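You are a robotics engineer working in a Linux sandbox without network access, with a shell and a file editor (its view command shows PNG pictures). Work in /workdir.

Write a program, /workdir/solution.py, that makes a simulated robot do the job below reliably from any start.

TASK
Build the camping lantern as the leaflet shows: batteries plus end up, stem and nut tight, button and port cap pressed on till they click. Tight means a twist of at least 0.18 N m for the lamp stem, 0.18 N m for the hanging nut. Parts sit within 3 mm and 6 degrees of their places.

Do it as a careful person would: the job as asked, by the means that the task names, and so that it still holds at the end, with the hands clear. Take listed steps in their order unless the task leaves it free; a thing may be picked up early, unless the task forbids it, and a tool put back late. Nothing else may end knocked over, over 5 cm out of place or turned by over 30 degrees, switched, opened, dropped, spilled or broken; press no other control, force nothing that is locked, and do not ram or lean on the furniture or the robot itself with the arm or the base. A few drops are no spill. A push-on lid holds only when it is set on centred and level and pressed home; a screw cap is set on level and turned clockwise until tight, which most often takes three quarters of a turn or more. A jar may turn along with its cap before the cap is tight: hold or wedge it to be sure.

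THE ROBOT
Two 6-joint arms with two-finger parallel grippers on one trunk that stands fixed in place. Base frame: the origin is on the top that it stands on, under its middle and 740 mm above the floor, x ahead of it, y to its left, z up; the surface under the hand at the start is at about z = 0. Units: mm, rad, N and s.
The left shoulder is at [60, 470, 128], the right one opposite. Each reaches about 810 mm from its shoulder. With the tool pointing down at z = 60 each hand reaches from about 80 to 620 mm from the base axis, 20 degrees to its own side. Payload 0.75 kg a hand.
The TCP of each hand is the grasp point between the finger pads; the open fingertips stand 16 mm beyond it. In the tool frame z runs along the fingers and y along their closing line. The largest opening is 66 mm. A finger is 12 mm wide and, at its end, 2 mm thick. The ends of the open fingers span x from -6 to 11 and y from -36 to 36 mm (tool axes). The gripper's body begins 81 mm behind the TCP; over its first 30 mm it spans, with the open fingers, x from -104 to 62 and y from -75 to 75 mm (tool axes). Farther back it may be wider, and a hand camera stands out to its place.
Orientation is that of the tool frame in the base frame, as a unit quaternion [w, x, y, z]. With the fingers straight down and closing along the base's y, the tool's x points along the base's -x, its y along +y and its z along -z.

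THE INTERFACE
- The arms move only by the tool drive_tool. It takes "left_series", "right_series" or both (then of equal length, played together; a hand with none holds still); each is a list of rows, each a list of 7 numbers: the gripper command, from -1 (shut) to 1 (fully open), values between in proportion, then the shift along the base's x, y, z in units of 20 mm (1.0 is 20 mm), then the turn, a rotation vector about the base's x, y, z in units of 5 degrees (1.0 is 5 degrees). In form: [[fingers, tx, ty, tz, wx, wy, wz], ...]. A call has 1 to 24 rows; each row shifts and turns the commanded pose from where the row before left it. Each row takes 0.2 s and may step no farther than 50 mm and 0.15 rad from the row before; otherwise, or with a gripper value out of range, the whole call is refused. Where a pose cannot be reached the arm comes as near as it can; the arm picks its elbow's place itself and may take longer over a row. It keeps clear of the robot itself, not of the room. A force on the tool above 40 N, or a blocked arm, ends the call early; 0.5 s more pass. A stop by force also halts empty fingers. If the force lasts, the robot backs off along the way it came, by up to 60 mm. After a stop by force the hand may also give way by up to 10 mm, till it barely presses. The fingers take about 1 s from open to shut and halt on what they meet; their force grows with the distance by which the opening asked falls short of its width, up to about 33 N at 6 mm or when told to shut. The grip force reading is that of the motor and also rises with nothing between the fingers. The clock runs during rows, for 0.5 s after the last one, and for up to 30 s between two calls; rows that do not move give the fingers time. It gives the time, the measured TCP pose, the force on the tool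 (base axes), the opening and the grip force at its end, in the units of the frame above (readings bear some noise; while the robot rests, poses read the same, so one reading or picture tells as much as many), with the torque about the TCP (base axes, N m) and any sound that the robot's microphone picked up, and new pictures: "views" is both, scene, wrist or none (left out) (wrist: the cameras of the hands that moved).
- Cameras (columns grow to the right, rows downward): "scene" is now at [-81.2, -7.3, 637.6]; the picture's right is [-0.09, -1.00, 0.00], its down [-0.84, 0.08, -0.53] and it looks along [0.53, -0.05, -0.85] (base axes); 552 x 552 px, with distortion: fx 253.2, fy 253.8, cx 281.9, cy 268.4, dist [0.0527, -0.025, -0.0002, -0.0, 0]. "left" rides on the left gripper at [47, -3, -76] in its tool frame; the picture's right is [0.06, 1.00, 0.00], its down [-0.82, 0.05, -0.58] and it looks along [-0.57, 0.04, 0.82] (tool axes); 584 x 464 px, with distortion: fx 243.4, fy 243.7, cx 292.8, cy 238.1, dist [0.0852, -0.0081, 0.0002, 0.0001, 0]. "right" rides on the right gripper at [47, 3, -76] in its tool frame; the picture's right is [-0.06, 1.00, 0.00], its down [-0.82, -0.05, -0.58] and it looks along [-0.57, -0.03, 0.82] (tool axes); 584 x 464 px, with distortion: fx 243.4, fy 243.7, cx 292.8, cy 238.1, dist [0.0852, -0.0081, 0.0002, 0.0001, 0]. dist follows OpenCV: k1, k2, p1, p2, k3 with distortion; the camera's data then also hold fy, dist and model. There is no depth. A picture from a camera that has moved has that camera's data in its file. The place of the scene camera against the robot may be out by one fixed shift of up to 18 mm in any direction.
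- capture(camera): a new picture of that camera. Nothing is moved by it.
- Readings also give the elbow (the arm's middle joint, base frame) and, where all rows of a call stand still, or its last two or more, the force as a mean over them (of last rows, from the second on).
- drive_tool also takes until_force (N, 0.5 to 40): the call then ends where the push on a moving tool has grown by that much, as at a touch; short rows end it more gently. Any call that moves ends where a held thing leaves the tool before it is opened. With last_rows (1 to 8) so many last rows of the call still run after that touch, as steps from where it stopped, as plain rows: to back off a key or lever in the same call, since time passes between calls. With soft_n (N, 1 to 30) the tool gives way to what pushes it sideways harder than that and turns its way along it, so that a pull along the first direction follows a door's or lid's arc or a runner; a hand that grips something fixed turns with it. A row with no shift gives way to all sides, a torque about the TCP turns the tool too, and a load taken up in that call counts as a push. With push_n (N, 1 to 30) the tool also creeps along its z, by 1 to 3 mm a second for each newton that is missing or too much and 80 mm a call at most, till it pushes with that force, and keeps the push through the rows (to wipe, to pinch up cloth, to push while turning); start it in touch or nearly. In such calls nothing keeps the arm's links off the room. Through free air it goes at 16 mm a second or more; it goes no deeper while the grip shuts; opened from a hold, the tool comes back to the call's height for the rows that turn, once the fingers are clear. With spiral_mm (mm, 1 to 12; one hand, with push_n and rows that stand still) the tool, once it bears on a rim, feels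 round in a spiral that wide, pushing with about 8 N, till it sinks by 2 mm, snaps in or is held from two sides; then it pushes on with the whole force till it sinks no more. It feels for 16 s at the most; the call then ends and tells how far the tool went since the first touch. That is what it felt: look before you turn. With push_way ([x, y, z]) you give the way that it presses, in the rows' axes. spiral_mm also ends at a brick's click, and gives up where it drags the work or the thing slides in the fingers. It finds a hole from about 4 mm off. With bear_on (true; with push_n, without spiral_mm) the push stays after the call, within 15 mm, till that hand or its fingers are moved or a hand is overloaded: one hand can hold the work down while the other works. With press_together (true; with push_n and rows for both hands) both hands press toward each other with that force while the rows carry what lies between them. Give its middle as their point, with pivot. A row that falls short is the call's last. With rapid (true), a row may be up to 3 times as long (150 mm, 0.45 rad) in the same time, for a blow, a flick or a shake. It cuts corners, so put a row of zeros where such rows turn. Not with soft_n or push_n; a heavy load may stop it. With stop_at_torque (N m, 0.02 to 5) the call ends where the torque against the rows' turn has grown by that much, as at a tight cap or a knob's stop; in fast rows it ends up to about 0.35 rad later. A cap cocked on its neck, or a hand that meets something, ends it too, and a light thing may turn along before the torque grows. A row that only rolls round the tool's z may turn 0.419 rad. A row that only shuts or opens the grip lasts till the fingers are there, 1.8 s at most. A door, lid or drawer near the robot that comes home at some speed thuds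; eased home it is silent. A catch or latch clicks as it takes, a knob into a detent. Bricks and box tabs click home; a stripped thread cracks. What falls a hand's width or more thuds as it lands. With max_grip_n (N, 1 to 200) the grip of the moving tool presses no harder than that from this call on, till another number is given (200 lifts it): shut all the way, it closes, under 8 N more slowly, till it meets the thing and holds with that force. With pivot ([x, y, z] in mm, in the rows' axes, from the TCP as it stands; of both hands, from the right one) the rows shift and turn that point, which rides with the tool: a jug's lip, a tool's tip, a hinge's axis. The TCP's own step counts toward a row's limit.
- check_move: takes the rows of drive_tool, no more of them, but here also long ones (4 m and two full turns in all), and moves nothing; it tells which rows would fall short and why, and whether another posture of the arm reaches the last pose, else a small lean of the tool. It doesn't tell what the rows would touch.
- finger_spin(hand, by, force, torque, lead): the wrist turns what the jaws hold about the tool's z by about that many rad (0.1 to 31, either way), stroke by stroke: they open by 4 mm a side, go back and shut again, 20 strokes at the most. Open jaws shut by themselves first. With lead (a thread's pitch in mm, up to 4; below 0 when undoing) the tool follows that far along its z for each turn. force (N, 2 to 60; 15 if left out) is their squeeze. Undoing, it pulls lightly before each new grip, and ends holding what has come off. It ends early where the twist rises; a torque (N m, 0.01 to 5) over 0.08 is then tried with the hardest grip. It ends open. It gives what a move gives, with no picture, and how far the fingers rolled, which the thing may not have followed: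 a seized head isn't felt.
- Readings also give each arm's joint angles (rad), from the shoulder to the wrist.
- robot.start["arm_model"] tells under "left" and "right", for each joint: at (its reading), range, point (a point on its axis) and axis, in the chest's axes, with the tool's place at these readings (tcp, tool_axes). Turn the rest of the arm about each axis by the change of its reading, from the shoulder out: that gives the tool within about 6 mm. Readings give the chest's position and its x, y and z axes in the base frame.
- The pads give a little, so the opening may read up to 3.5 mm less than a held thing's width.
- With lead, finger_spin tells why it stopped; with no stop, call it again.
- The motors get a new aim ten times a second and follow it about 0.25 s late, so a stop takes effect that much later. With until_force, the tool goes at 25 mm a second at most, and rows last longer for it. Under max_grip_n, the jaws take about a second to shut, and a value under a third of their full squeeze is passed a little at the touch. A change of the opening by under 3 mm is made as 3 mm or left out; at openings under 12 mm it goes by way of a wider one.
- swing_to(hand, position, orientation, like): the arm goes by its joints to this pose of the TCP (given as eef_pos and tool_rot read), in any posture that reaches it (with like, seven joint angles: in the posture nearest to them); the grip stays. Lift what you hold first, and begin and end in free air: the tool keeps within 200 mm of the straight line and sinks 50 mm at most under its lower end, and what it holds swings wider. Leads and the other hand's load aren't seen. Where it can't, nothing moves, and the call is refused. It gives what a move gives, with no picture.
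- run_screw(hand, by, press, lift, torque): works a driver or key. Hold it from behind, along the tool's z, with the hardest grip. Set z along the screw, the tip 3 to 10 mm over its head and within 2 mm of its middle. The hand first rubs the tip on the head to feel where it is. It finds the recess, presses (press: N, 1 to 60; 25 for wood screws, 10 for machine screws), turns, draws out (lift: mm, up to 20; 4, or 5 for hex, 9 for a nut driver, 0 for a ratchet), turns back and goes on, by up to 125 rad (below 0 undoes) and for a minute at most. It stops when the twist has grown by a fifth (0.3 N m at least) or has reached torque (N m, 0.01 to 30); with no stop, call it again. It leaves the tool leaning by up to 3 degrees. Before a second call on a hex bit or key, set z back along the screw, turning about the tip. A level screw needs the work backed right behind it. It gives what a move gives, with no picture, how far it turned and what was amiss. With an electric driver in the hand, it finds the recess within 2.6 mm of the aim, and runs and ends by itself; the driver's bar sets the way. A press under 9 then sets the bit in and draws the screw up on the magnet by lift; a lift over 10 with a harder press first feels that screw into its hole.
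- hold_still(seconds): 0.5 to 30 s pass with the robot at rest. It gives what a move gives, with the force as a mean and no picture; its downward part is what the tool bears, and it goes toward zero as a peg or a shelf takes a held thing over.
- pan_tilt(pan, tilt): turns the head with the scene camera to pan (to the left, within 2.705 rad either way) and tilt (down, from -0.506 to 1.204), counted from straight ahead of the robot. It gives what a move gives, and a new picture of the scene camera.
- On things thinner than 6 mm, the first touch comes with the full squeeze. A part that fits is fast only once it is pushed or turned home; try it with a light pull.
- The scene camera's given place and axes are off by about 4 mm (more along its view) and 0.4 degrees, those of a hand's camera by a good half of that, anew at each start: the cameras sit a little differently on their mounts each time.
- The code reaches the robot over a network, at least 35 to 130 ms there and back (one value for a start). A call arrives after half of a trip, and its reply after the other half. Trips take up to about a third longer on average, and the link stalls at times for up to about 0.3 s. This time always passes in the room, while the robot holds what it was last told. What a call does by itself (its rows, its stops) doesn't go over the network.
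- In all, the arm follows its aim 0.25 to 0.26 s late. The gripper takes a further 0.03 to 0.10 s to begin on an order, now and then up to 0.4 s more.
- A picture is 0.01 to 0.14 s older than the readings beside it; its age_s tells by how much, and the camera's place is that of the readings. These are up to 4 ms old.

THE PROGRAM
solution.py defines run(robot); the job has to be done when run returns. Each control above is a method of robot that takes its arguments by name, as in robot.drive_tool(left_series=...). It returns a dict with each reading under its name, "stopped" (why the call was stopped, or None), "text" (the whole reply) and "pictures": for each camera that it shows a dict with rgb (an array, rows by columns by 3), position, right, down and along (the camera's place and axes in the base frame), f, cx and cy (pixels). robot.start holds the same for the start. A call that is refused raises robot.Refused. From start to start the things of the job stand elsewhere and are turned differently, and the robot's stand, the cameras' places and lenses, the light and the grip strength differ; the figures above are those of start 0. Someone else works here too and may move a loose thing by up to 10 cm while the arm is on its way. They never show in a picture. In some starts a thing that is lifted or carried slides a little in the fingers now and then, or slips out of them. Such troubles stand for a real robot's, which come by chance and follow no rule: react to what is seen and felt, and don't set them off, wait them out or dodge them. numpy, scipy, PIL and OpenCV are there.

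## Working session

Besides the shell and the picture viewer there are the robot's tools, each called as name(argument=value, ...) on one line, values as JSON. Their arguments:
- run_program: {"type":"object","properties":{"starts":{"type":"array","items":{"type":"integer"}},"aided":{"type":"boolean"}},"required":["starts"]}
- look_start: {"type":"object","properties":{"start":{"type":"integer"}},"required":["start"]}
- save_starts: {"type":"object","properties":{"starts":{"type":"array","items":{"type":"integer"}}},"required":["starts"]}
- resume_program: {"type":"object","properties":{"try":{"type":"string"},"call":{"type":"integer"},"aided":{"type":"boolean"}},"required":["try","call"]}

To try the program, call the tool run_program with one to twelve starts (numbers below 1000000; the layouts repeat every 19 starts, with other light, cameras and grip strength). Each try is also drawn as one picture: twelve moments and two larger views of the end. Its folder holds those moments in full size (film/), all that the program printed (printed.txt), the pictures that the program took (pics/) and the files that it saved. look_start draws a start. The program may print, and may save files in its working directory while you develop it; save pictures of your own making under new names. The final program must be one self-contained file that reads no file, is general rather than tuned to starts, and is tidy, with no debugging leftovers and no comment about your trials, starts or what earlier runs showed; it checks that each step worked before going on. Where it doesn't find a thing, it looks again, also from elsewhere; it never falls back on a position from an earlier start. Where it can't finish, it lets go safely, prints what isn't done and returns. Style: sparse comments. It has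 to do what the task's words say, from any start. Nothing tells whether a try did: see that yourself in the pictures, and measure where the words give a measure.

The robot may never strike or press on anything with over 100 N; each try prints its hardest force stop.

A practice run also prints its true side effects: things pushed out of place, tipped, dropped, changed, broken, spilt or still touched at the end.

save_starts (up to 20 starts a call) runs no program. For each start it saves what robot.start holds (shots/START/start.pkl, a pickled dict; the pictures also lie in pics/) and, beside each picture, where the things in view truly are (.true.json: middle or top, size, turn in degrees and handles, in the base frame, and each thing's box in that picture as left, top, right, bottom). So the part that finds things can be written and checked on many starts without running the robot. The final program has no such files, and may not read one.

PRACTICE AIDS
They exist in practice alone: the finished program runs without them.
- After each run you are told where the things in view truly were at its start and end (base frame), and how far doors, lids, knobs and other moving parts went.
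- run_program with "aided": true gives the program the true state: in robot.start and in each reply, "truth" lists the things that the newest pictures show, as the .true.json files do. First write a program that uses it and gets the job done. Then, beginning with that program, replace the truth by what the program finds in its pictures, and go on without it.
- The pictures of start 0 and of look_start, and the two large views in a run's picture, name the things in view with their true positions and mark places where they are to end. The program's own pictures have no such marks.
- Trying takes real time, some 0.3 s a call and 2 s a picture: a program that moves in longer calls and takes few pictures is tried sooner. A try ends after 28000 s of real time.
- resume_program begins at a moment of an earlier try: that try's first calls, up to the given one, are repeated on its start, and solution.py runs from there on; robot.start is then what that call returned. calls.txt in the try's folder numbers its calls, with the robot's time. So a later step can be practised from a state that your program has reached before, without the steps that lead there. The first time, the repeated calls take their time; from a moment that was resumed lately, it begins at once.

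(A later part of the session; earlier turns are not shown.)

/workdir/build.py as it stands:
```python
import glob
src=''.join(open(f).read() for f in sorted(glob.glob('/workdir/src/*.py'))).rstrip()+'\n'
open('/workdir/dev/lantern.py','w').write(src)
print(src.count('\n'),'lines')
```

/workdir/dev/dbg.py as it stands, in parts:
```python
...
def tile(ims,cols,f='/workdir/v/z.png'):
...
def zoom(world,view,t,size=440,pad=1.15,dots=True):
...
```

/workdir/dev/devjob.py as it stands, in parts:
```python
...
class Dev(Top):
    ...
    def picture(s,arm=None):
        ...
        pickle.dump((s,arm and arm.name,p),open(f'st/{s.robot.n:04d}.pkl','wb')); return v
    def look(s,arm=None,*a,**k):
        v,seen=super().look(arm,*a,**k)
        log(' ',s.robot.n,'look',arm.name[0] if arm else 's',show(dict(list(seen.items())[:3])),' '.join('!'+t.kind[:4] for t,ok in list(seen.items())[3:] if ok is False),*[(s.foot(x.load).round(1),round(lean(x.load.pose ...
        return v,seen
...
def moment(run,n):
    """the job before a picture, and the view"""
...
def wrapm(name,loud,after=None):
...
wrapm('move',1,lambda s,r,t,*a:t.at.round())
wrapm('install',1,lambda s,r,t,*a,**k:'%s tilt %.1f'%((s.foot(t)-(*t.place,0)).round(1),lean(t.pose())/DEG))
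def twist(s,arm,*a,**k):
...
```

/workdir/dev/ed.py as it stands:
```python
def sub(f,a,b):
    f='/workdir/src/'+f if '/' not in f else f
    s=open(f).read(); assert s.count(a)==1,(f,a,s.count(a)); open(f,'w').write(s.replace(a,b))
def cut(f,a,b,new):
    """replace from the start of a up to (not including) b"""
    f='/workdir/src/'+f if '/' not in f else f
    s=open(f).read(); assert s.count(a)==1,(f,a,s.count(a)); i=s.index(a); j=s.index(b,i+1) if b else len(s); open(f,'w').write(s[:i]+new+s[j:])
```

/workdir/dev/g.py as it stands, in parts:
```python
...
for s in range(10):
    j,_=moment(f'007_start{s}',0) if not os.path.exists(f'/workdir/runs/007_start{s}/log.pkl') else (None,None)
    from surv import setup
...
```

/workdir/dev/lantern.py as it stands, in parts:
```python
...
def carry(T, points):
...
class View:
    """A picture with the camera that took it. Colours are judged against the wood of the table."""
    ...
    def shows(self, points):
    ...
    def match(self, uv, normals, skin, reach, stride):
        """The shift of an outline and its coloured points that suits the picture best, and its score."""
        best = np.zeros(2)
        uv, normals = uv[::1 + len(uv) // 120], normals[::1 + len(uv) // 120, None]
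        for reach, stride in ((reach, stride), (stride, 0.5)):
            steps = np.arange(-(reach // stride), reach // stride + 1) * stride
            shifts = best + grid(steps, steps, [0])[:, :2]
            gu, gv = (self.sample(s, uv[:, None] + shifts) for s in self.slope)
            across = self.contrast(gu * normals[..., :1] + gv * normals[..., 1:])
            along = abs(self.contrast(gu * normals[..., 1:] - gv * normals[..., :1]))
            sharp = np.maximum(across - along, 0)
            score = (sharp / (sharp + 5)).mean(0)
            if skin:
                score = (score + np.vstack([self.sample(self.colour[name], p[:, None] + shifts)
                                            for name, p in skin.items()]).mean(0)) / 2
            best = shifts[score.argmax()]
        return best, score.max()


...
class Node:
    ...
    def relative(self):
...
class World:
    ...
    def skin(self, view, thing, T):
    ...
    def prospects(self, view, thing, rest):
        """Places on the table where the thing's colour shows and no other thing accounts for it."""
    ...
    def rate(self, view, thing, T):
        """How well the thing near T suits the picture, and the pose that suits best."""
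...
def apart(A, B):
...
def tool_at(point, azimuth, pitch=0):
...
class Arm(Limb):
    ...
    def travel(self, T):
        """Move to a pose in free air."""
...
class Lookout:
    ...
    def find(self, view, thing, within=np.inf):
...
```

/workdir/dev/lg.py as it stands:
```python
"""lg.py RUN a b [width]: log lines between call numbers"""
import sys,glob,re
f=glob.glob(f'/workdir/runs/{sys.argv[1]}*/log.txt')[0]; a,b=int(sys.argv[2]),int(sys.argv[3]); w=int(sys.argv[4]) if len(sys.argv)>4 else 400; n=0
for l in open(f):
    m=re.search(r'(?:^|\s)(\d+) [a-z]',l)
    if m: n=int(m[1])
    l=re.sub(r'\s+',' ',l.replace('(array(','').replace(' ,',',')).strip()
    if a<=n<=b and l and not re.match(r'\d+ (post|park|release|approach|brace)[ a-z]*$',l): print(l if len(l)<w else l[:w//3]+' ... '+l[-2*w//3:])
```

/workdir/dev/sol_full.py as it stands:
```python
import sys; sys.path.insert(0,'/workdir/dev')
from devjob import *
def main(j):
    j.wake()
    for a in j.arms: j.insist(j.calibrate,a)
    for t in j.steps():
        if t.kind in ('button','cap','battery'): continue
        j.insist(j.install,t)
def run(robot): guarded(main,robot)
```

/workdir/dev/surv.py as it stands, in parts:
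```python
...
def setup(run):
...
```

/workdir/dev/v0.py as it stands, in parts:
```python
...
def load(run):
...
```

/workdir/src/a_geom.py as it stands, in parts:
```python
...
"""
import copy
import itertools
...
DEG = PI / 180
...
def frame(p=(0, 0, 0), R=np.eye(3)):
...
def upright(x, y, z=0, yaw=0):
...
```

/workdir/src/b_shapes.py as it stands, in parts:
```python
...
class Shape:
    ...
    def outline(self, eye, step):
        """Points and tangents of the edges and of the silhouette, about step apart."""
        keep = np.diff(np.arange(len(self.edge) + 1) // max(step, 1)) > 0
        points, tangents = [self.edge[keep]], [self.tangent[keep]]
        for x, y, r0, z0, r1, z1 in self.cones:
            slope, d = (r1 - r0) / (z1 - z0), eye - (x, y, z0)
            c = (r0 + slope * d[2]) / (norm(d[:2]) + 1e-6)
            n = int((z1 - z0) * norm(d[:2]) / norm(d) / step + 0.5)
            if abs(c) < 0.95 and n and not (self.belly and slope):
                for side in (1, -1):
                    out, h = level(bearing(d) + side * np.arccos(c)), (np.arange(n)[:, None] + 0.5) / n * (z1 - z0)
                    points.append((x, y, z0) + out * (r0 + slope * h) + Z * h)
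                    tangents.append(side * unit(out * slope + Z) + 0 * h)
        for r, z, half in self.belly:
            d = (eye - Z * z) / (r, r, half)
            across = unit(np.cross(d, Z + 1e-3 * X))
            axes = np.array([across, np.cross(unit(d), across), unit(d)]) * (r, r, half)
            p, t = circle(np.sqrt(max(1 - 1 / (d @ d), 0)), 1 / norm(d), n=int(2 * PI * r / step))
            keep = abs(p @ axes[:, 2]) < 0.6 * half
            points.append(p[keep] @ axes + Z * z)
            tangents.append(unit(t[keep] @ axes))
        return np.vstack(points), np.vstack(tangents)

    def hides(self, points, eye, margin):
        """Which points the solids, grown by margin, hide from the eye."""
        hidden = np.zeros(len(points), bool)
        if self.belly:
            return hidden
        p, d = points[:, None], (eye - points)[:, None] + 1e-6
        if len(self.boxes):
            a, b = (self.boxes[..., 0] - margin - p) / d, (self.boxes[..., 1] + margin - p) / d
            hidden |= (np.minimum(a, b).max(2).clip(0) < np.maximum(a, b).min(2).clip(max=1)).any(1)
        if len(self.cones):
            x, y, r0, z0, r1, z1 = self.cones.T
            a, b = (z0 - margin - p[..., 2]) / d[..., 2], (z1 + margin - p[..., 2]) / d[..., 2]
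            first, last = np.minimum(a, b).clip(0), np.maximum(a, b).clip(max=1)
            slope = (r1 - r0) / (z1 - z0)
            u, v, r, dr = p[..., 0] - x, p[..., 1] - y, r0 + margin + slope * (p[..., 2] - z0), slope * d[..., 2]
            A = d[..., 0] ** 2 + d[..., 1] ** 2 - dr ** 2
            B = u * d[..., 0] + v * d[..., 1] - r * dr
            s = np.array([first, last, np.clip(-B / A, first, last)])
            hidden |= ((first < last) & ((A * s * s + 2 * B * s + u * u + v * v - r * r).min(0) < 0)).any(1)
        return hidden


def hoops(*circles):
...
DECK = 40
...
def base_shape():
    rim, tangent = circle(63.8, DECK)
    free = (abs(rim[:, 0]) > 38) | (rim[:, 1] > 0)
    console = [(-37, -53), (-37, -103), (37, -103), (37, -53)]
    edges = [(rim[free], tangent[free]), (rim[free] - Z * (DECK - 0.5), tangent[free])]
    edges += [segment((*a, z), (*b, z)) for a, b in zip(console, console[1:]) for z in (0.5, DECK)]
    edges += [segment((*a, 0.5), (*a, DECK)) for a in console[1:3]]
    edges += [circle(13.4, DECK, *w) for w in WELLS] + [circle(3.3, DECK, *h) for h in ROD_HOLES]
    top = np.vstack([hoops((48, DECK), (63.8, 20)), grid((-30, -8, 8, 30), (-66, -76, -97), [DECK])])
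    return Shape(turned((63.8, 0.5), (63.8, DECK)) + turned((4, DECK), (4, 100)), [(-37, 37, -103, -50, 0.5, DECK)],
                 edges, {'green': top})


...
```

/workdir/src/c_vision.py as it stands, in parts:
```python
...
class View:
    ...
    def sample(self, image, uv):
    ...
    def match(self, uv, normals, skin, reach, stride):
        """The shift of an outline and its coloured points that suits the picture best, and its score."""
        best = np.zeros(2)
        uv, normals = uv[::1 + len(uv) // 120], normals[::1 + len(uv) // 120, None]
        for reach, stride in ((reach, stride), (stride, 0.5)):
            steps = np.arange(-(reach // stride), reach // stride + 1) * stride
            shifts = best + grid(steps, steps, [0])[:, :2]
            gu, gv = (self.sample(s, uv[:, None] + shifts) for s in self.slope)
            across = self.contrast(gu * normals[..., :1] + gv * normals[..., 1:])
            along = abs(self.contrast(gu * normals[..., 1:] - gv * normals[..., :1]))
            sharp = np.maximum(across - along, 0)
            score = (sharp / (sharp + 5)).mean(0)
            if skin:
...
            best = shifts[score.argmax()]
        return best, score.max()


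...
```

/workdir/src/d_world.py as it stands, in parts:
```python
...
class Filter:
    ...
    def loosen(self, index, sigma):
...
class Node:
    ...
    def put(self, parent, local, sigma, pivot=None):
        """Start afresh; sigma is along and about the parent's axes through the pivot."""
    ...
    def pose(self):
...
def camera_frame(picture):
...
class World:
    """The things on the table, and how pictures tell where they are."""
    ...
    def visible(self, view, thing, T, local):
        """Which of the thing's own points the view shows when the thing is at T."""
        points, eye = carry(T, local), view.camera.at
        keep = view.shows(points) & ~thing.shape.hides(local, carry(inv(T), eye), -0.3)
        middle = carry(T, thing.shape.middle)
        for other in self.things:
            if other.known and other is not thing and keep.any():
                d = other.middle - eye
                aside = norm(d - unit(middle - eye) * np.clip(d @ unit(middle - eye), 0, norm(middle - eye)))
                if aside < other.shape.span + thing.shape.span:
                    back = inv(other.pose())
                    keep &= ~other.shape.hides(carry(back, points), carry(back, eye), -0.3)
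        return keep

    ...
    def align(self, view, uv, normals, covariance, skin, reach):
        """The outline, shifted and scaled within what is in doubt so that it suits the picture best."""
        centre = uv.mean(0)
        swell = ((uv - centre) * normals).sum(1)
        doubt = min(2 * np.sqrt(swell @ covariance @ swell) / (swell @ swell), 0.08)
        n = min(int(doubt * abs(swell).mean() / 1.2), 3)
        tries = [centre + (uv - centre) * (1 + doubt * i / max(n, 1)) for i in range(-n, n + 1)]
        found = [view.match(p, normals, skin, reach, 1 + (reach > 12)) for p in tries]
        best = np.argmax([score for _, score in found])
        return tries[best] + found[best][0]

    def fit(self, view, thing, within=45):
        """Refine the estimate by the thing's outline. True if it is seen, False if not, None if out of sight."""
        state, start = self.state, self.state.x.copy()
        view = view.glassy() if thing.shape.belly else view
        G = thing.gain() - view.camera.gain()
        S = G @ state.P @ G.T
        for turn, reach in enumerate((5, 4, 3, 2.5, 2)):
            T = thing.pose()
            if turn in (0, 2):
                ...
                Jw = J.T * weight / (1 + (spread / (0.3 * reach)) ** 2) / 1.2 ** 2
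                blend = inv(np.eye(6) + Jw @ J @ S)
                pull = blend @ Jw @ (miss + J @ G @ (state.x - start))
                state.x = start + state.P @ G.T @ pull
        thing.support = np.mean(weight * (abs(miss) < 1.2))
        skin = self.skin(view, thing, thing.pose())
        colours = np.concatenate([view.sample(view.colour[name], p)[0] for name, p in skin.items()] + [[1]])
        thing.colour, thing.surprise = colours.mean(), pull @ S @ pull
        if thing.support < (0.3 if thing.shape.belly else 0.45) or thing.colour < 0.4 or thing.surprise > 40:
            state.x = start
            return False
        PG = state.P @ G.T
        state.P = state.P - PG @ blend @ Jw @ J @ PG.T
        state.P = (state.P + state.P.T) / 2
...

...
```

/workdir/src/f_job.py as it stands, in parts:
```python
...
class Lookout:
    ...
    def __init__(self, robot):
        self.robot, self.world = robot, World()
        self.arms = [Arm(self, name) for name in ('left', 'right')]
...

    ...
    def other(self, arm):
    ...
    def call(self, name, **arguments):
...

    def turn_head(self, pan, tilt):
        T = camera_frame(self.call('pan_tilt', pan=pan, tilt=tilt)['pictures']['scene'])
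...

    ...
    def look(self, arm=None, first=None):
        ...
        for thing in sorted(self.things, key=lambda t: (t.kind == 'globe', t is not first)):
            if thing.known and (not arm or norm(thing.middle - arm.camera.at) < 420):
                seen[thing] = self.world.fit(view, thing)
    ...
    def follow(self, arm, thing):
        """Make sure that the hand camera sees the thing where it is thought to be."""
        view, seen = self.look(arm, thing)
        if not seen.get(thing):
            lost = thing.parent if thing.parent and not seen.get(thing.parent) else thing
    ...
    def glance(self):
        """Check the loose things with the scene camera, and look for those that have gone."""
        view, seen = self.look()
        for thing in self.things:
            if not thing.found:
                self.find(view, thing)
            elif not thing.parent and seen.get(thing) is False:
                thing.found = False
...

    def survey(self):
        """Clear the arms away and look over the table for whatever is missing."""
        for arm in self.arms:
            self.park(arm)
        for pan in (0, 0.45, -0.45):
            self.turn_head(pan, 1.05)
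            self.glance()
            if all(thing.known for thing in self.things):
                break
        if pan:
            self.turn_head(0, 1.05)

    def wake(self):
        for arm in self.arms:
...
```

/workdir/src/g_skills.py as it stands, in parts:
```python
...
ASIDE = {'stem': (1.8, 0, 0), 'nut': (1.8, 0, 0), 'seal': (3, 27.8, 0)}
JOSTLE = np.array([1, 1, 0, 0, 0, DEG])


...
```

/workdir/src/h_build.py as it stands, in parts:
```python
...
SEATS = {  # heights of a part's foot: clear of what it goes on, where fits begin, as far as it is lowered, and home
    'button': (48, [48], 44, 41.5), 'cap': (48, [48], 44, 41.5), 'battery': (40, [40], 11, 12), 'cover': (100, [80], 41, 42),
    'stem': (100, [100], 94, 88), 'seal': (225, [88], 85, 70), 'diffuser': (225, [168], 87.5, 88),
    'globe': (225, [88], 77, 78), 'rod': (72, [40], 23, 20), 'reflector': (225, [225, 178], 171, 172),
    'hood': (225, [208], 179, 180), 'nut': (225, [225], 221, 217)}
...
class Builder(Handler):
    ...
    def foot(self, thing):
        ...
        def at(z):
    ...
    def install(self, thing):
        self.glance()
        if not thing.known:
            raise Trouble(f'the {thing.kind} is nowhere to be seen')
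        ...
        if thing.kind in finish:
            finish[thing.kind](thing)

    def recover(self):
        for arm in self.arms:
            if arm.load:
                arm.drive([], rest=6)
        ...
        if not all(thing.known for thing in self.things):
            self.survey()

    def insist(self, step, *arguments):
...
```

```bash
cd /workdir/dev && python - <<'EOF'
from ed import *
sub('b_shapes.py',"""        if self.belly:
            return hidden
""","")
sub('d_world.py',"if other.known and other is not thing and keep.any():","if other.known and other is not thing and (other.fitted or not other.shape.belly) and keep.any():")
sub('d_world.py',"reach, 1 + (reach > 12)) for p in tries]","reach, 1 + (reach > 12) + (reach > 45)) for p in tries]")
sub('d_world.py',"within=45):","within=90):")
cut('f_job.py',"    def survey(self","    def wake",'''    def survey(self):
        """Clear the arms away and look over the table, turning the head for whatever is missing."""
        for arm in sorted(self.arms, key=lambda arm: -arm.at[2]) * 2:
            with contextlib.suppress(Trouble):
                self.park(arm)
        for pan in (0, 0.45, -0.45):
            self.turn_head(pan)
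            self.glance()
            if all(thing.known for thing in self.things):
                break

''')
cut('f_job.py',"    def turn_head","    def look(",'''    def turn_head(self, pan):
        if pan != self.pan:
            T = camera_frame(self.call('pan_tilt', pan=pan, tilt=1.05)['pictures']['scene'])
            self.scene.local, self.scene.pivot, self.pan = T, frame(T[:3, 3]), pan
            self.world.state.loosen(self.scene.index, np.array([2, 2, 2, 0.2 * DEG, 0.2 * DEG, 0.2 * DEG]))

    def park(self, arm):
        side = np.sign(arm.shoulder[1])
        T = tool_at(arm.shoulder * (1, 1, 0) + (250, 30 * side, 290), 0.12 * side)
        if apart(arm.pose(), T)[0] > 40:
            arm.travel(T)

''')
sub('f_job.py',"self.robot, self.world = robot, World()","self.robot, self.world, self.pan = robot, World(), None")
sub('f_job.py',"""        view, seen = self.look(arm, thing)
        if not seen.get(thing):""","""        self.world.state.loosen((thing.parent or thing).index, 2 * JOSTLE * (1, 1, 0, 0, 0, 0.3))
        view, seen = self.look(arm, thing)
        if not seen.get(thing):""")
sub('f_job.py',"""        view, seen = self.look()
""","""        for thing in self.things:
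            self.world.state.loosen(thing.index, 0.5 * JOSTLE * (not thing.parent))
        view, seen = self.look()
""")
sub('f_job.py',"if thing.known and (not arm or norm(thing.middle - arm.camera.at) < 420):","if thing.known and not (thing.fitted and thing.shape.belly) and (not arm or norm(thing.middle - arm.camera.at) < 420):")
sub('g_skills.py',"JOSTLE = np.array([1, 1, 0, 0, 0, DEG])\n","")
sub('f_job.py',"SLIDE = ","JOSTLE = np.array([1, 1, 0, 0, 0, DEG])\nSLIDE = ")
sub('a_geom.py',"import copy","import contextlib\nimport copy")
sub('h_build.py',"""        self.glance()
        if not thing.known""","""        self.survey()
        if not thing.known""")
sub('h_build.py',"""            finish[thing.kind](thing)
""","""            finish[thing.kind](thing)
        print(thing.kind, (self.foot(thing) - (*thing.place, 0)).round(1))
        if thing.kind != 'seal':
            thing.put(self.base, upright(*thing.place, SEATS[thing.kind][3]), np.array([0.4, 0.4, 1, 0.005, 0.005, 0]))
""")
sub('/workdir/dev/devjob.py',"wrapm('install',1,","wrapm('install',0,")
EOF
cd .. && python build.py && cp dev/sol_full.py solution.py
```

```text
1546 lines
```

run_program(starts=[20])

```text
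start 20: the program ran to its end; ended at 787 s after 462 calls; force stops 0; side effects: none; picture: runs/032_start20/film.png
truly, at the start (base frame, mm): lantern base middle [188.0, -11.0, 50.0], turned -43.0 degrees; large battery middle [328.0, -215.0, 25.0], turned -156.0 degrees; guard rod middle [320.0, 348.0, 88.0], turned -80.0 degrees; large battery middle [122.0, 197.0, 25.0], turned 13.0 degrees; guard rod middle [362.0, 356.0, 88.0], turned -80.0 degrees; large battery middle [290.0, 272.0, 25.0], turned -177.0 degrees; guard rod middle [405.0, 364.0, 88.0], turned -80.0 degrees; large battery middle [348.0, 287.0, 25.0], turned -30.0 degrees; guard rod middle [447.0, 372.0, 88.0], turned -80.0 degrees; battery cover middle [393.0, 185.0, 23.0], turned -19.0 degrees; diffuser tube middle [106.0, 257.0, 37.0], turned 58.0 degrees; globe seal middle [443.0, -160.0, 4.0], turned 2.0 degrees; lantern globe middle [572.0, -185.0, 50.0], turned -9.0 degrees; reflector disc middle [372.0, -8.0, 12.0], turned -151.0 degrees; lantern hood middle [597.0, -352.0, 20.0], turned 158.0 degrees; lamp stem middle [502.0, 382.0, 76.0], turned -80.0 degrees
truly, at the end (base frame, mm): lantern base middle [192.0, -12.0, 50.0], turned -43.0 degrees; large battery middle [328.0, -215.0, 25.0], turned -156.0 degrees; guard rod middle [320.0, 348.0, 88.0], turned -79.0 degrees; large battery middle [122.0, 197.0, 25.0], turned 13.0 degrees; guard rod middle [362.0, 356.0, 88.0], turned -79.0 degrees; large battery middle [290.0, 272.0, 25.0], turned -177.0 degrees; guard rod middle [404.0, 364.0, 88.0], turned -79.0 degrees; large battery middle [348.0, 287.0, 25.0], turned -30.0 degrees; guard rod middle [446.0, 372.0, 88.0], turned -79.0 degrees; battery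 cover middle [206.0, 2.0, 65.0], turned -51.0 degrees; diffuser tube middle [205.0, 4.0, 125.0], turned 63.0 degrees; globe seal middle [205.0, 3.0, 91.0], turned 124.0 degrees; lantern globe middle [572.0, -185.0, 50.0], turned -9.0 degrees; reflector disc middle [372.0, -8.0, 12.0], turned -151.0 degrees; lantern hood middle [597.0, -352.0, 20.0], turned 158.0 degrees; lamp stem middle [205.0, 3.0, 156.0], turned 153.0 degrees
cover [ 0.6 -0.3 41.9]
  246 drive_tool stopped: stopped in row 18 (left hand): the torque grew by the amount asked; th
stem [-0.   0.1 87.8]
seal [-0.2  0.1 86.2]
diffuser [-0.8  0.7 88.2]
414 install globe TROUBLE the globe is nowhere to be seen
426 install globe TROUBLE the globe is nowhere to be seen
438 install globe TROUBLE the globe is nowhere to be seen
450 install globe TROUBLE the globe is nowhere to be seen
462 install globe TROUBLE the globe is nowhere to be seen
FAILED 462 Trouble('the globe is nowhere to be seen') [('insist', 1536), ('install', 1510)]
MARK 462
```

```bash
cd /workdir/dev && python - <<'EOF'
from ed import *
sub('d_world.py',"keep = view.shows(points) & ~thing.shape.hides(local, carry(inv(T), eye), -0.3)","keep = view.shows(points) & (bool(thing.shape.belly) | ~thing.shape.hides(local, carry(inv(T), eye), -0.3))")
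EOF
cd .. && python build.py && cd dev && cat survall.py surv.py; python survall.py 007; python lg.py 032 150 260 300 | grep '\['
```

```text
1546 lines
from devjob import *
from surv import setup
ims=[]
for d in sorted(sum([glob.glob(f'/workdir/runs/{r}_start*') for r in sys.argv[1:]],[])):
    s=int(d.split('start')[1])
    if os.path.exists(d+'/log.pkl'): j,v=setup(d.split('/')[-1])
    else: j,_=moment(d.split('/')[-1],0); v=j.picture()
    tr=sum([json.load(open(f))['things'] for f in glob.glob(f'/workdir/shots/{s%19}/pics/*.true.json')],[]); bad=[]
    for t in j.things:
        t.known or j.find(v,t); key={'diffuser':'tube','reflector':'disc'}.get(t.kind,t.kind); c=[x['centre'] for x in tr if x['name'].endswith(key)]
        if c and t.known and (e:=norm(np.array(c)-t.middle,axis=1).min())>22:
            bad.append((t.kind,round(e)))
            if t.kind!='rod': ims.append(zoom(j.world,v,t.parent or t,size=300,pad=1.5))
    print(s,'BAD',bad,[t.kind for t in j.things if not t.known],[(t.kind,round(float(t.score),2)) for t in j.things if getattr(t,"score",1)<.6 or t.kind=="globe"],[(t.at[:2]-x["centre"][:2]).round() for t in j.every("globe") for x in tr if x["name"].endswith("globe")][:1])
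if ims: tile(ims,4)
from dbg import *
class Replay:
    def __init__(s,log): s.log=log; s.start=log[0][2]; s.i=0
    def __getattr__(s,n):
        def f(**k):
            s.i+=1; assert s.log[s.i][0]==n,(n,s.log[s.i][0]); return s.log[s.i][2]
        return f
def setup(run):
    log=loadlog(run); r=Replay(log); j=Lookout(r)
    r.i=[n for n,_,_ in log].index('pan_tilt')-1
    j.turn_head(0,1.08); return j,j.picture()
150 look r base:0.60,1 cove:0.78,1 stem:0.48,5 [-0.6, 0.9, 95.8]), 0.3, True, 24.6)
[-40.0 0.04 z162.1][74.9 0.03 z161.1][149.0 0.07 z160.7] 181 look l !base:0.13,17 cove:0.57,0 stem:0.59,1
[-39.2 0.08 z163.8][75.4 0.04 z163.1][149.8 0.05 z162.6] 194 look l !base:0.15,21 cove:0.55,0 stem:0.52,1 !diff
[-39.9 0.06 z162.9][75.2 0.06 z162.0][149.2 0.05 z161.3] 208 look l !base:0.17,36 cove:0.57,0 stem:0.59,2 !diff !batt
[-39.4 0.04 z159.6][75.1 0.02 z158.5][149.6 0.09 z157.4] 226 look l base:0.87,0 cove:0.58,2 stem:0.73,8 !diff !batt
[-39.5 0.02 z157.3][75.1 0.05 z156.8][149.2 0.04 z156.2] 239 look l !base:0.24,28 cove:0.57,0 stem:0.75,1
[-39.0 0.06 z159.0] 246 drive_tool stopped: stopped in row 18 (left hand): the torque grew by the amount asked; th
[51.7 -0.32S z158.5][51.5 -0.13 z158.5][51.5 -0.05 z158.5][51.5 0.05 z158.5][51.5 0.23 z158.5][52.1 0.31 z158.5][52.5 0.33 z158.5] 256 look l base:0.92,0 cove:0.50,0
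257 install stem [ 0. 0. 88.] tilt 0.0Traceback (most recent call last):
  File "/workdir/dev/survall.py", line 6, in <module>
    if os.path.exists(d+'/log.pkl'): j,v=setup(d.split('/')[-1])
                                         ~~~~~^^^^^^^^^^^^^^^^^^
  File "/workdir/dev/surv.py", line 11, in setup
    j.turn_head(0,1.08); return j,j.picture()
    ~~~~~~~~~~~^^^^^^^^
TypeError: Lookout.turn_head() takes 2 positional arguments but 3 were given
```

```bash
cd /workdir/dev && sed -i 's/turn_head(0,1.08)/turn_head(0)/' surv.py && python survall.py 007; python mv.py 032 160 170 | cut -c1-170; python see.py 032 base:1.1 169 181 226 256
```

```text
0 BAD [] [] [('nut', 0.59), ('globe', 0.61)] [array([10.,  5.])]
1 BAD [] [] [('rack', 0.54), ('globe', 0.6)] [array([  9., -13.])]
2 BAD [('stem', 22), ('rod', 22), ('rod', 23)] [] [('rack', 0.52), ('nut', 0.52), ('globe', 0.57)] [array([-9., -6.])]
3 BAD [] [] [('diffuser', 0.58), ('globe', 0.57)] [array([9., 4.])]
4 BAD [] [] [('rack', 0.55), ('globe', 0.57)] [array([11.,  6.])]
5 BAD [] [] [('globe', 0.63)] [array([ -5., -12.])]
6 BAD [] ['globe'] [('rack', 0.51), ('globe', 0.26)] [array([-503.,  266.])]
7 BAD [] [] [('globe', 0.59)] [array([  3., -10.])]
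8 BAD [] ['globe'] [('diffuser', 0.55), ('globe', 0.18)] [array([-538.,  253.])]
9 BAD [] ['globe'] [('globe', 0.18)] [array([-118.,  166.])]
161 drive_ l t257 5 j0.18 [ -0.5   6.8 -21. ]  [200.0, 0.8, 166.5] w 39.5 g 0.0 F [4.4, -17.9, 3.4]  
162 drive_ r t262 20 j-1.00 [  3.8 -23.  -54.8]  [137.6, -68.7, 90.1] w 0.0 g 22.8 F [-1.5, 6.1, -2.9]  
163 drive_ r t264 5 j-1.00 [ 13.6  16.9 -37.2]  [150.9, -53.9, 57.2] w 0.0 g 22.4 F [-1.1, -7.8, 3.3]  
164 drive_ r t266 4 j-1.00 [-2.2  2.2 -1.7]  [151.1, -51.7, 56.1] w 0.0 g 22.5 F [0.2, -8.4, 2.4]  
165 drive_ r t267 4 j-1.00 [-0.7  0.3 -0.9]  [151.3, -51.4, 55.5] w 0.0 g 23.0 F [0.6, -6.2, 2.0]  
166 drive_ r t269 8 j-1.00 [0. 0. 0.] {'push_n': 12, 'push_way': [0, 0, -1], 'bear_on': True} [153.1, -44.8, 51.8] w 0.0 g 22.7 F [-0.6, -7.5, 14.6]  
167 drive_ l t275 24 j0.18 [0. 0. 0.]  [200.0, 3.7, 176.3] w 39.5 g 0.1 F [-2.6, 9.8, -1.7]  
168 drive_ l t276 2 j0.18 [0. 0. 0.]  [199.3, 3.4, 176.2] w 39.5 g 0.1 F [-1.1, 6.0, -1.0]  
170 drive_ l t278 4 j0.18 [ 0.9 -2.7 -6.5]  [199.9, -0.8, 174.3] w 39.5 g 0.0 F [0.4, -2.5, 5.1]  
```

View /workdir/v/z.png

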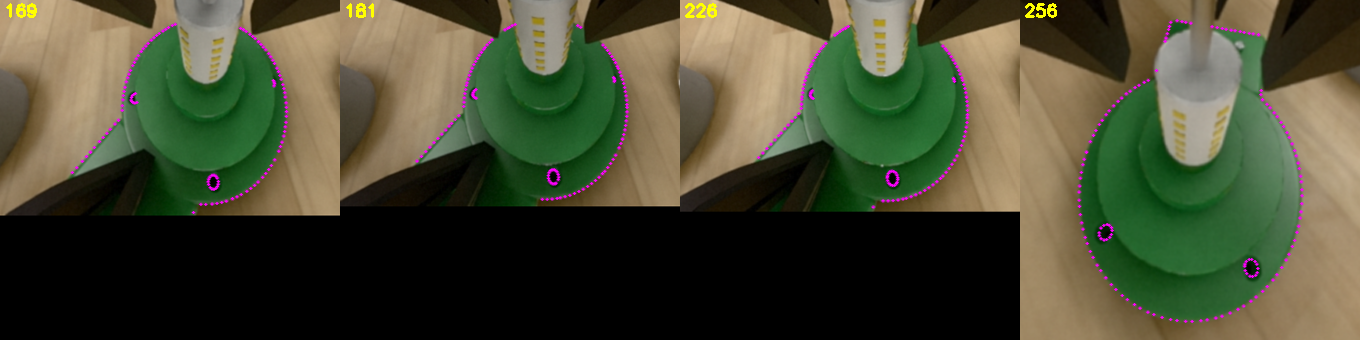

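```bash
cd /workdir/dev && python - <<'EOF'
from devjob import *
from surv import setup
m0=View.match
def match(s,uv,n,skin,reach,stride):
    r=m0(s,uv,n,skin,reach,stride); print('   match',len(uv),{k:len(v) for k,v in skin.items()},round(reach),r[0],round(r[1],2),'at0',round(m0(s,uv,n,skin,1,1)[1],2)); return r
View.match=match
for n in (181,194):
    j,arm=moment('032',n); v=j.picture(arm); print(j.world.fit(v,j.base),j.base.support)
View.match=m0
f0=World.fit
def fit(s,v,t,**k):
    r=f0(s,v,t,**k)
    if t.kind=='globe': print('  fit',r,round(t.score,2),round(t.support,2),round(t.colour,2),round(t.surprise),t.at.round())
    return r
World.fit=fit
ims=[]
for s in (6,8,9,0):
    j,v=setup(f'007_start{s}'); print(s)
    for t in j.things: t.known or j.find(v,t)
    tr=sum([json.load(open(f))['things'] for f in glob.glob(f'/workdir/shots/{s%19}/pics/*.true.json')],[])
    c=[x['centre'] for x in tr if x['name'].endswith('globe')][0]; g=j.one('globe'); g.found=False
    print(c,j.world.prospects(v,g,upright(0,0))[:14,:2].tolist(),j.world.rate(v,g,upright(*c[:2]))[0])
EOF
```

```text
   match 116 {'green': 3} 27 [-14.   24.5] 0.57 at0 0.32
   match 116 {'green': 3} 27 [-14.   24.5] 0.57 at0 0.41
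   match 116 {'green': 3} 27 [-14.   24.5] 0.58 at0 0.48
   match 116 {'green': 3} 27 [-14.   24.5] 0.58 at0 0.52
   match 116 {'green': 3} 27 [-14.   24.5] 0.58 at0 0.49
   match 116 {'green': 3} 27 [-14.  25.] 0.57 at0 0.38
   match 116 {'green': 3} 27 [-13.5  26.5] 0.57 at0 0.31
False 0.12747537
   match 119 {'green': 3} 28 [-17.  27.] 0.56 at0 0.33
   match 119 {'green': 3} 28 [-19.5  24. ] 0.55 at0 0.4
   match 119 {'green': 3} 28 [-13.5  25.5] 0.56 at0 0.46
   match 119 {'green': 3} 28 [-13.5  24. ] 0.56 at0 0.5
   match 119 {'green': 3} 28 [-28.  26.] 0.56 at0 0.47
   match 119 {'green': 3} 28 [-28.  26.] 0.56 at0 0.37
   match 119 {'green': 3} 28 [-28.  26.] 0.57 at0 0.32
False 0.15097849
6
  fit False 0.62 0.3 0.94 0 [ 498. -263.    0.]
[503.0, -266.0, 50.0] [[496.0, -264.0], [320.0, -680.0], [684.0, 564.0], [324.0, 424.0], [-76.0, -168.0], [-76.0, -280.0], [-56.0, 316.0], [-64.0, 128.0], [328.0, -224.0], [80.0, 240.0], [320.0, -452.0], [116.0, 4.0], [312.0, 28.0], [704.0, 360.0]] 0.6232486596080283
8
  fit False 0.5 0.3 0.9 0 [ 540. -255.    0.]
[538.0, -253.0, 50.0] [[556.0, -256.0], [588.0, 576.0], [200.0, 452.0], [252.0, -416.0], [272.0, -680.0], [596.0, 324.0], [-140.0, -356.0], [-36.0, 256.0], [244.0, -204.0], [344.0, 400.0], [616.0, -636.0], [48.0, -108.0], [204.0, 76.0], [48.0, -276.0]] 0.49791808804505044
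9
  fit False 0.55 0.26 0.87 0 [ 116. -170.    0.]
[118.0, -166.0, 50.0] [[372.0, -652.0], [-104.0, -284.0], [-108.0, -252.0], [112.0, -168.0], [-112.0, -212.0], [-116.0, -172.0], [576.0, 672.0], [304.0, -356.0], [212.0, 420.0], [60.0, 68.0], [596.0, 444.0], [-28.0, 288.0], [632.0, -256.0], [-140.0, 112.0]] 0.5592127015082246
0
  fit True 0.61 0.38 0.88 0 [ 465. -285.    0.]
[455.0, -290.0, 50.0] [[464.0, -284.0], [-80.0, 316.0], [-88.0, -172.0], [668.0, 548.0], [292.0, 416.0], [-84.0, 132.0], [672.0, 272.0], [308.0, -680.0], [-84.0, 224.0], [304.0, -516.0], [656.0, -632.0], [652.0, -680.0], [660.0, -360.0], [280.0, 132.0]] 0.6029216628256836
```

```bash
cd /workdir/dev && python - <<'EOF'
from ed import *
sub('b_shapes.py',"for r, z, half in self.belly:","for r, z, half in self.belly[int(norm(eye) > 400):]:")
sub('b_shapes.py',"hoops((48, DECK), (63.8, 20))","hoops((46, DECK), (60, DECK), (63.8, 20))")
sub('c_vision.py',"""                score = (score + np.vstack([self.sample(self.colour[name], p[:, None] + shifts)
                                            for name, p in skin.items()]).mean(0)) / 2
""","""                colours = np.vstack([self.sample(self.colour[name], p[:, None] + shifts) for name, p in skin.items()])
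                score += (colours.mean(0) - score) * min(len(colours) / 30, 0.5)
""")
sub('d_world.py',"(0.3 if thing.shape.belly else 0.45)","(0.25 if thing.shape.belly else 0.45)")
EOF
cd .. && python build.py && cd dev && python survall.py 007
```

```text
1546 lines
0 BAD [] [] [('nut', 0.59), ('globe', 0.62)] [array([9., 5.])]
1 BAD [] [] [('rack', 0.54), ('globe', 0.57)] [array([  8., -12.])]
2 BAD [('stem', 22), ('rod', 23), ('rod', 22), ('rod', 22), ('rod', 23)] [] [('rack', 0.53), ('nut', 0.51), ('globe', 0.58)] [array([-11.,  -6.])]
3 BAD [] [] [('diffuser', 0.58), ('globe', 0.57)] [array([5., 8.])]
4 BAD [] [] [('rack', 0.55), ('globe', 0.58)] [array([9., 7.])]
5 BAD [] [] [('globe', 0.62)] [array([ -6., -12.])]
6 BAD [] [] [('rack', 0.52), ('globe', 0.63)] [array([-4.,  2.])]
7 BAD [] [] [('globe', 0.56)] [array([ 2., -9.])]
8 BAD [] [] [('diffuser', 0.55), ('globe', 0.49)] [array([ 5., -1.])]
9 BAD [] [] [('globe', 0.58)] [array([-2., -2.])]
```

run_program(starts=[20])

```text
start 20: the program ran to its end; ended at 1229 s after 684 calls; force stops 0; side effects: lamp hood is still touched; picture: runs/033_start20/film.png
truly, at the start (base frame, mm): lantern base middle [188.0, -11.0, 50.0], turned -43.0 degrees; large battery middle [328.0, -215.0, 25.0], turned -156.0 degrees; guard rod middle [320.0, 348.0, 88.0], turned -80.0 degrees; large battery middle [122.0, 197.0, 25.0], turned 13.0 degrees; guard rod middle [362.0, 356.0, 88.0], turned -80.0 degrees; large battery middle [290.0, 272.0, 25.0], turned -177.0 degrees; guard rod middle [405.0, 364.0, 88.0], turned -80.0 degrees; large battery middle [348.0, 287.0, 25.0], turned -30.0 degrees; guard rod middle [447.0, 372.0, 88.0], turned -80.0 degrees; battery cover middle [393.0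, 185.0, 23.0], turned -19.0 degrees; diffuser tube middle [106.0, 257.0, 37.0], turned 58.0 degrees; globe seal middle [443.0, -160.0, 4.0], turned 2.0 degrees; lantern globe middle [572.0, -185.0, 50.0], turned -9.0 degrees; reflector disc middle [372.0, -8.0, 12.0], turned -151.0 degrees; lantern hood middle [597.0, -352.0, 20.0], turned 158.0 degrees; lamp stem middle [502.0, 382.0, 76.0], turned -80.0 degrees
truly, at the end (base frame, mm): lantern base middle [196.0, -17.0, 50.0], turned -48.0 degrees; large battery middle [328.0, -215.0, 25.0], turned -156.0 degrees; guard rod middle [206.0, -55.0, 100.0], turned -137.0 degrees; guard rod middle [156.0, 0.0, 100.0], turned 103.0 degrees; large battery middle [290.0, 272.0, 25.0], turned -177.0 degrees; guard rod middle [214.0, 51.0, 100.0], turned -161.0 degrees; large battery middle [348.0, 287.0, 25.0], turned -30.0 degrees; guard rod middle [267.0, -10.0, 100.0], turned -85.0 degrees; battery cover middle [211.0, -4.0, 65.0], turned -57.0 degrees; diffuser tube middle [210.0, -3.0, 125.0], turned 48.0 degrees; globe seal middle [211.0, -4.0, 74.0], turned 49.0 degrees; lantern globe middle [212.0, -5.0, 128.0], turned 37.0 degrees; reflector disc middle [211.0, -4.0, 183.0], turned -131.0 degrees; lantern hood middle [212.0, 0.0, 269.0], turned -141.0 degrees; lamp stem middle [211.0, -3.0, 156.0], turned 146.0 degrees; hanging nut middle [274.0, -286.0, 17.0], turned 120.0 degrees
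cover [ 0.2  0.8 41.9]
  211 drive_tool stopped: stopped in row 22 (left hand): the torque grew by the amount asked; th
stem [-0.1 -0.1 87.2]
  273 drive_tool stopped: stopped in row 4 (left hand): it sank and bears again, or is held from the left tool went since the first touch: [-0.3, 0.2, -2.0]
seal [-1.4  1.2 84.4]
diffuser [-0.   1.6 87.9]
globe [ 6.9 -3.1 82.2]
rod [-0.2  0.8 19.3]
rod [ 0.9  0.2 19.9]
rod [-0.7 -0.1 21.1]
rod [ 1.6 -0.8 22.8]
reflector [  0.5   0.2 171.4]
683 install hood TROUBLE the base is not where it was
FAILED 684 RuntimeError('still held') [('insist', 1535), ('recover', 1526)]
MARK 684
```

```bash
cd /workdir/dev; python lg.py 033 345 410 500; python lg.py 033 640 684 300; python see.py 033 682 683 657 658
```

```text
346 look r leaf:0.75,8 hood:0.85,2
348 look r leaf:0.76,2 hood:0.85,0
351 look r leaf:0.72,0 hood:0.85,1
357 look r leaf:0.79,0 hood:0.84,0 !glob [378.6, 145.7, 55.9]), 0.2, False, 56.8)
357 pick r globe 29 20 w56.8
361 look r !base:0.60,2 !cove:0.12,2 stem:0.68,1 !diff [ -6., 3.4, 248.7]), 0.9, True, 56.8)
362 look l base:0.70,3 cove:0.61,4 stem:0.77,1 !glob [ -5.9, 3.3, 248.8]), 1.0, False, 56.8)
(-0.5 1.3 237.5 F13)(0.4 -0.0 226.6 F9)(-0.4 -0.9 216.7 F10)(-0.9 -0.8 203.9 F9)(-0.2 -1.6 193.4 F10)(0.7 -0.8 181.4 F7)(1.1 -1.8 168.6 F6)(1.0 -0.1 156.6 F5)(0.6 -1.0 146.5 F4)(-0.2 -0.1 134.2 F5)(0.7 -1.7 122.5 F4)(0.2 -1.4 112.1 F3)(0.5 -0.4 98.9 F-0)(0.5 -0.6 98.8 F-3)(-0.4 0.1 98.6 F3)(0.3 1.7 97.3 F4) 379 look r base:0.84,1 !cove:0.39,0 stem:0.63,0 !seal [-0.1, 2.8, 97.2]), 1.3, True, 56.8)
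380 look l base:0.69,0 cove:0.64,3 stem:0.66,0 !glob [-0.1, 2.8, 97.2]), 1.3, False, 56.8)
(0.3 0.9 234.2 F10)(0.1 -0.2 232.8 F11)(-0.0 0.4 231.4 F10)(-0.2 1.1 228.5 F10)(-0.3 -0.4 227.3 F10) ... 5 F9)(-0.4 0.1 224.2 F10)(-0.2 0.0 222.9 F-3)(-0.5 0.3 220.5 F9)(0.0 -0.2 210.3 F9)(-0.1 -0.1 199.7 F5)(0.4 -0.3 186.6 F7) 640 look r base:0.91,0 stem:0.67,7 !rod [ 0.4, 0.3, 188.4]), 1.4, True, 26.9)
641 look l [ 0.5, 0.3, 188.4]), 1.5, True, 26.9)
(0.3 0.5 187.7 F7)(0.2 0.5 184.2 F5)(0.1 0.4 182.7 F6)(0.1 0.2 182.3 F1)(0.0 0.1 179.6 F4)(-0.0 0.3 177.6 F6)(0.2 0.1 176.7 F2)(0.2 0.1 176.8 F1)(0.2 0.3 174.6 F7)(0.1 0.2 173.1 F5)(0.2 0.3 172.3 F5)(0.2 0.1 171.2 F7) 654 look r base:0.88,0 stem:0.78,2 !rod [ 0.2, -0., 171.9]), 0.7, True, 26.9)
655 look l [ 0.2, 0., 171.8]), 0.6, True, 26.9)
658 look r base:0.91,0 stem:0.71,1 !rod
659 look l
660 install reflector [ 0. 0. 172.] tilt 0.0
660 install hood
660 survey
665 look s leaf:0.90,0 base:0.69,0 hood:0.71,0 !cove !rod !seal
665 survey
665 pick r hood 12 10
667 look r hood:0.78,1
669 look r hood:0.73,0
672 look r hood:0.72,0
677 look r hood:0.81,0 [518., 57.9, 52.3]), 0.4, True, 42.3)
677 pick r hood 12 10 w42.3
682 look r hood:0.81,0 [ -1.6, 3.6, 248.1]), 0.5, True, 42.3)
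683 look l hood:0.91,2 cove:0.87,1 [ -0.6, 4.2, 248.7]), 0.5, True, 42.3)
683 install hood TROUBLE the base is not where it was
Traceback (most recent call last):
File "/workdir/dev/devjob.py", line 94, in guarded
try: main(j)
~~~~^^^
File "solution.py", line 8, in main
j.insist(j.install,t)
~~~~~~~~^^^^^^^^^^^^^
File "/workdir/dev/lantern.py", line 1535, in insist
self.recover()
~~~~~~~~~~~~^^
File "/workdir/dev/lantern.py", line 1526, in recover
raise RuntimeError('still held')
RuntimeError: still held
```

View /workdir/v/z.png

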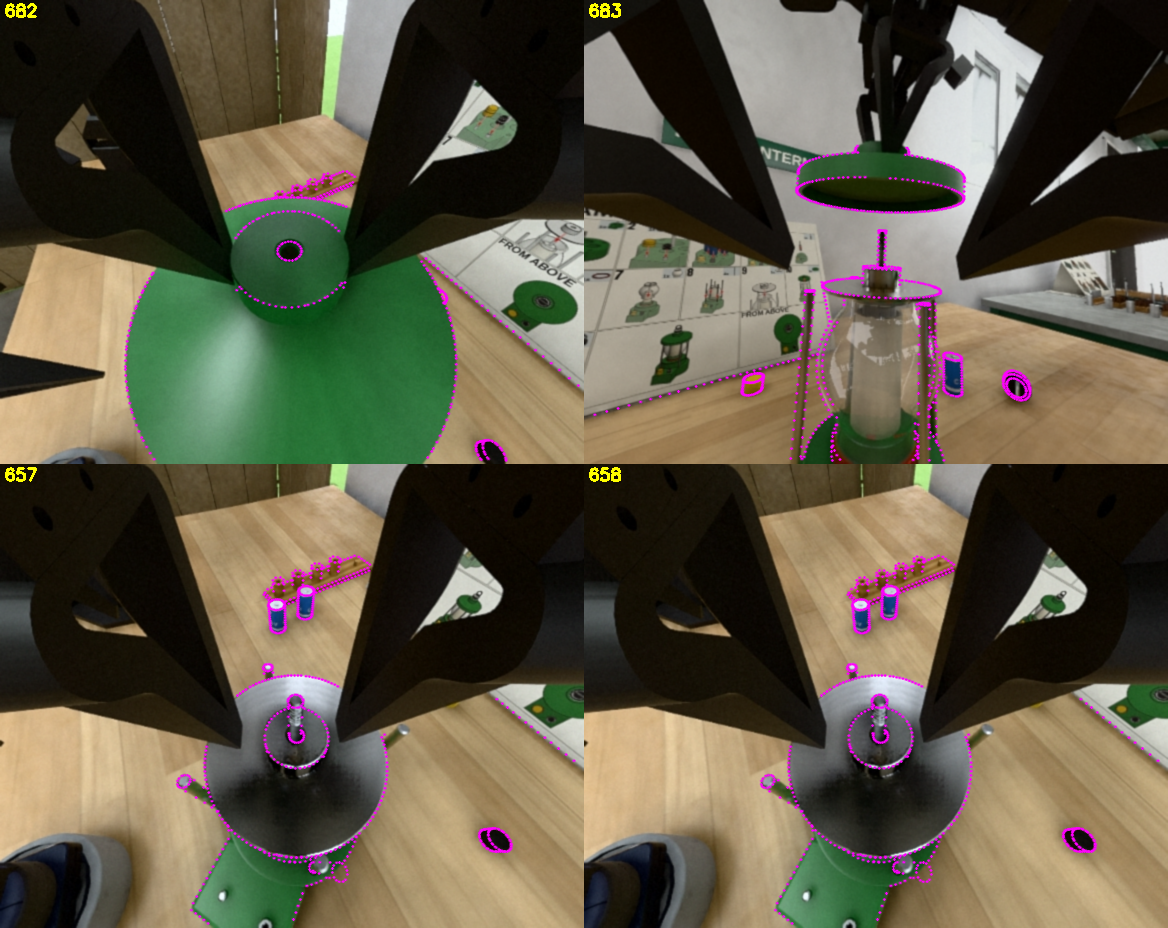

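```bash
cd /workdir/dev && python lg.py 033 381 425 900; python - <<'EOF'
from devjob import *
ims=[]
j,arm=moment('033',683); v,seen=j.look(arm); v.rgb=255*(v.rgb/255)**.55
ims.append(zoom(j.world,v,j.one('hood'),size=480,pad=1.1,dots=False))
for n in (351,357,361,379,419):
    j,arm=moment('033',n); v,seen=j.look(arm); g=j.one('globe'); print(n,arm.name,seen.get(g),g.support,g.colour,g.surprise,g.relative()[:3,3].round(1),(g.relative()[:3,2]/DEG).round(1))
    ims.append(zoom(j.world,v,g,size=480,pad=1.15))
tile(ims,3)
EOF
```

```text
(-0.1 2.7 97.2 F2)(-0.2 2.3 97.2 F0)(0.6 1.5 97.1 F7)(1.2 0.9 96.7 F5)(1.2 0.7 95.8 F5)(-0.1 0.3 93.9 F8)(0.0 -0.2 90.4 F12)(-0.4 0.1 88.7 F6)(-0.6 0.3 88.6 F14)(-0.7 0.9 88.4 F14)(-1.5 1.5 88.0 F16)(-1.7 1.5 88.0 F16)(-0.3 -0.8 80.3 F11)(0.5 -2.6 79.5 F5)(-1.6 0.1 79.1 F10)(-2.2 1.3 79.1 F13)(-2.6 1.7 79.1 F13)(-1.8 1.1 78.9 F6)(-1.9 1.0 78.9 F13)(-1.8 1.3 78.9 F16)(-1.3 1.5 78.8 F17)(-0.9 0.9 78.7 F19)(-0.7 0.8 78.6 F16)(-0.9 0.7 78.6 F18)(-0.5 0.4 78.4 F21)(0.8 -0.7 77.7 F14)(0.9 -0.9 77.6 F16)(1.1 -0.6 77.4 F18) 411 look r base:0.88,0 cove:0.52,1 stem:0.66,0 !diff !seal [ 5.8, -4.2, 80.4]), 2.0, True, 56.6)
412 look l base:0.70,1 cove:0.60,2 !seal !glob [ 5.9, -4.2, 80.4]), 2.0, False, 56.6)
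415 look r base:0.76,0 !cove:0.45,2 stem:0.62,4 !diff !seal
416 look l base:0.70,5 cove:0.62,2 stem:0.82,0 !glob
417 install globe [ 0. 0. 78.] tilt 0.0
417 install rod
417 survey
422 look s leaf:0.90,0 base:0.69,0 hood:0.73,0 !cove !seal
422 survey
422 pick l rod 0 10
424 look l rod:0.77,2 leaf:0.88,1 rack:0.62,3
351 right True 0.27664348 0.7723528735187589 6.462808792285958 [ 570.3 -191.7    0. ] [ 0.   0.  57.3]
357 right False 0.07606445 0.8072347034301076 33.49650430725516 [36.4  0.  98.9] [-20.   -0.  -53.7]
361 right True 0.43442738 0.923747533179344 0.5384470027732168 [36.1  0.8 99.4] [-19.7  -0.4 -53.8]
379 right True 0.5642824 0.8315051308898038 4.018011932672702 [ 34.   -0.1 100.9] [-18.7   0.1 -54.1]
419 left False 0.0134632075 0.4486840629042723 0.009975254209888271 [ 6.9 -3.1 82.2] [-2.3  0.5 57.2]
```

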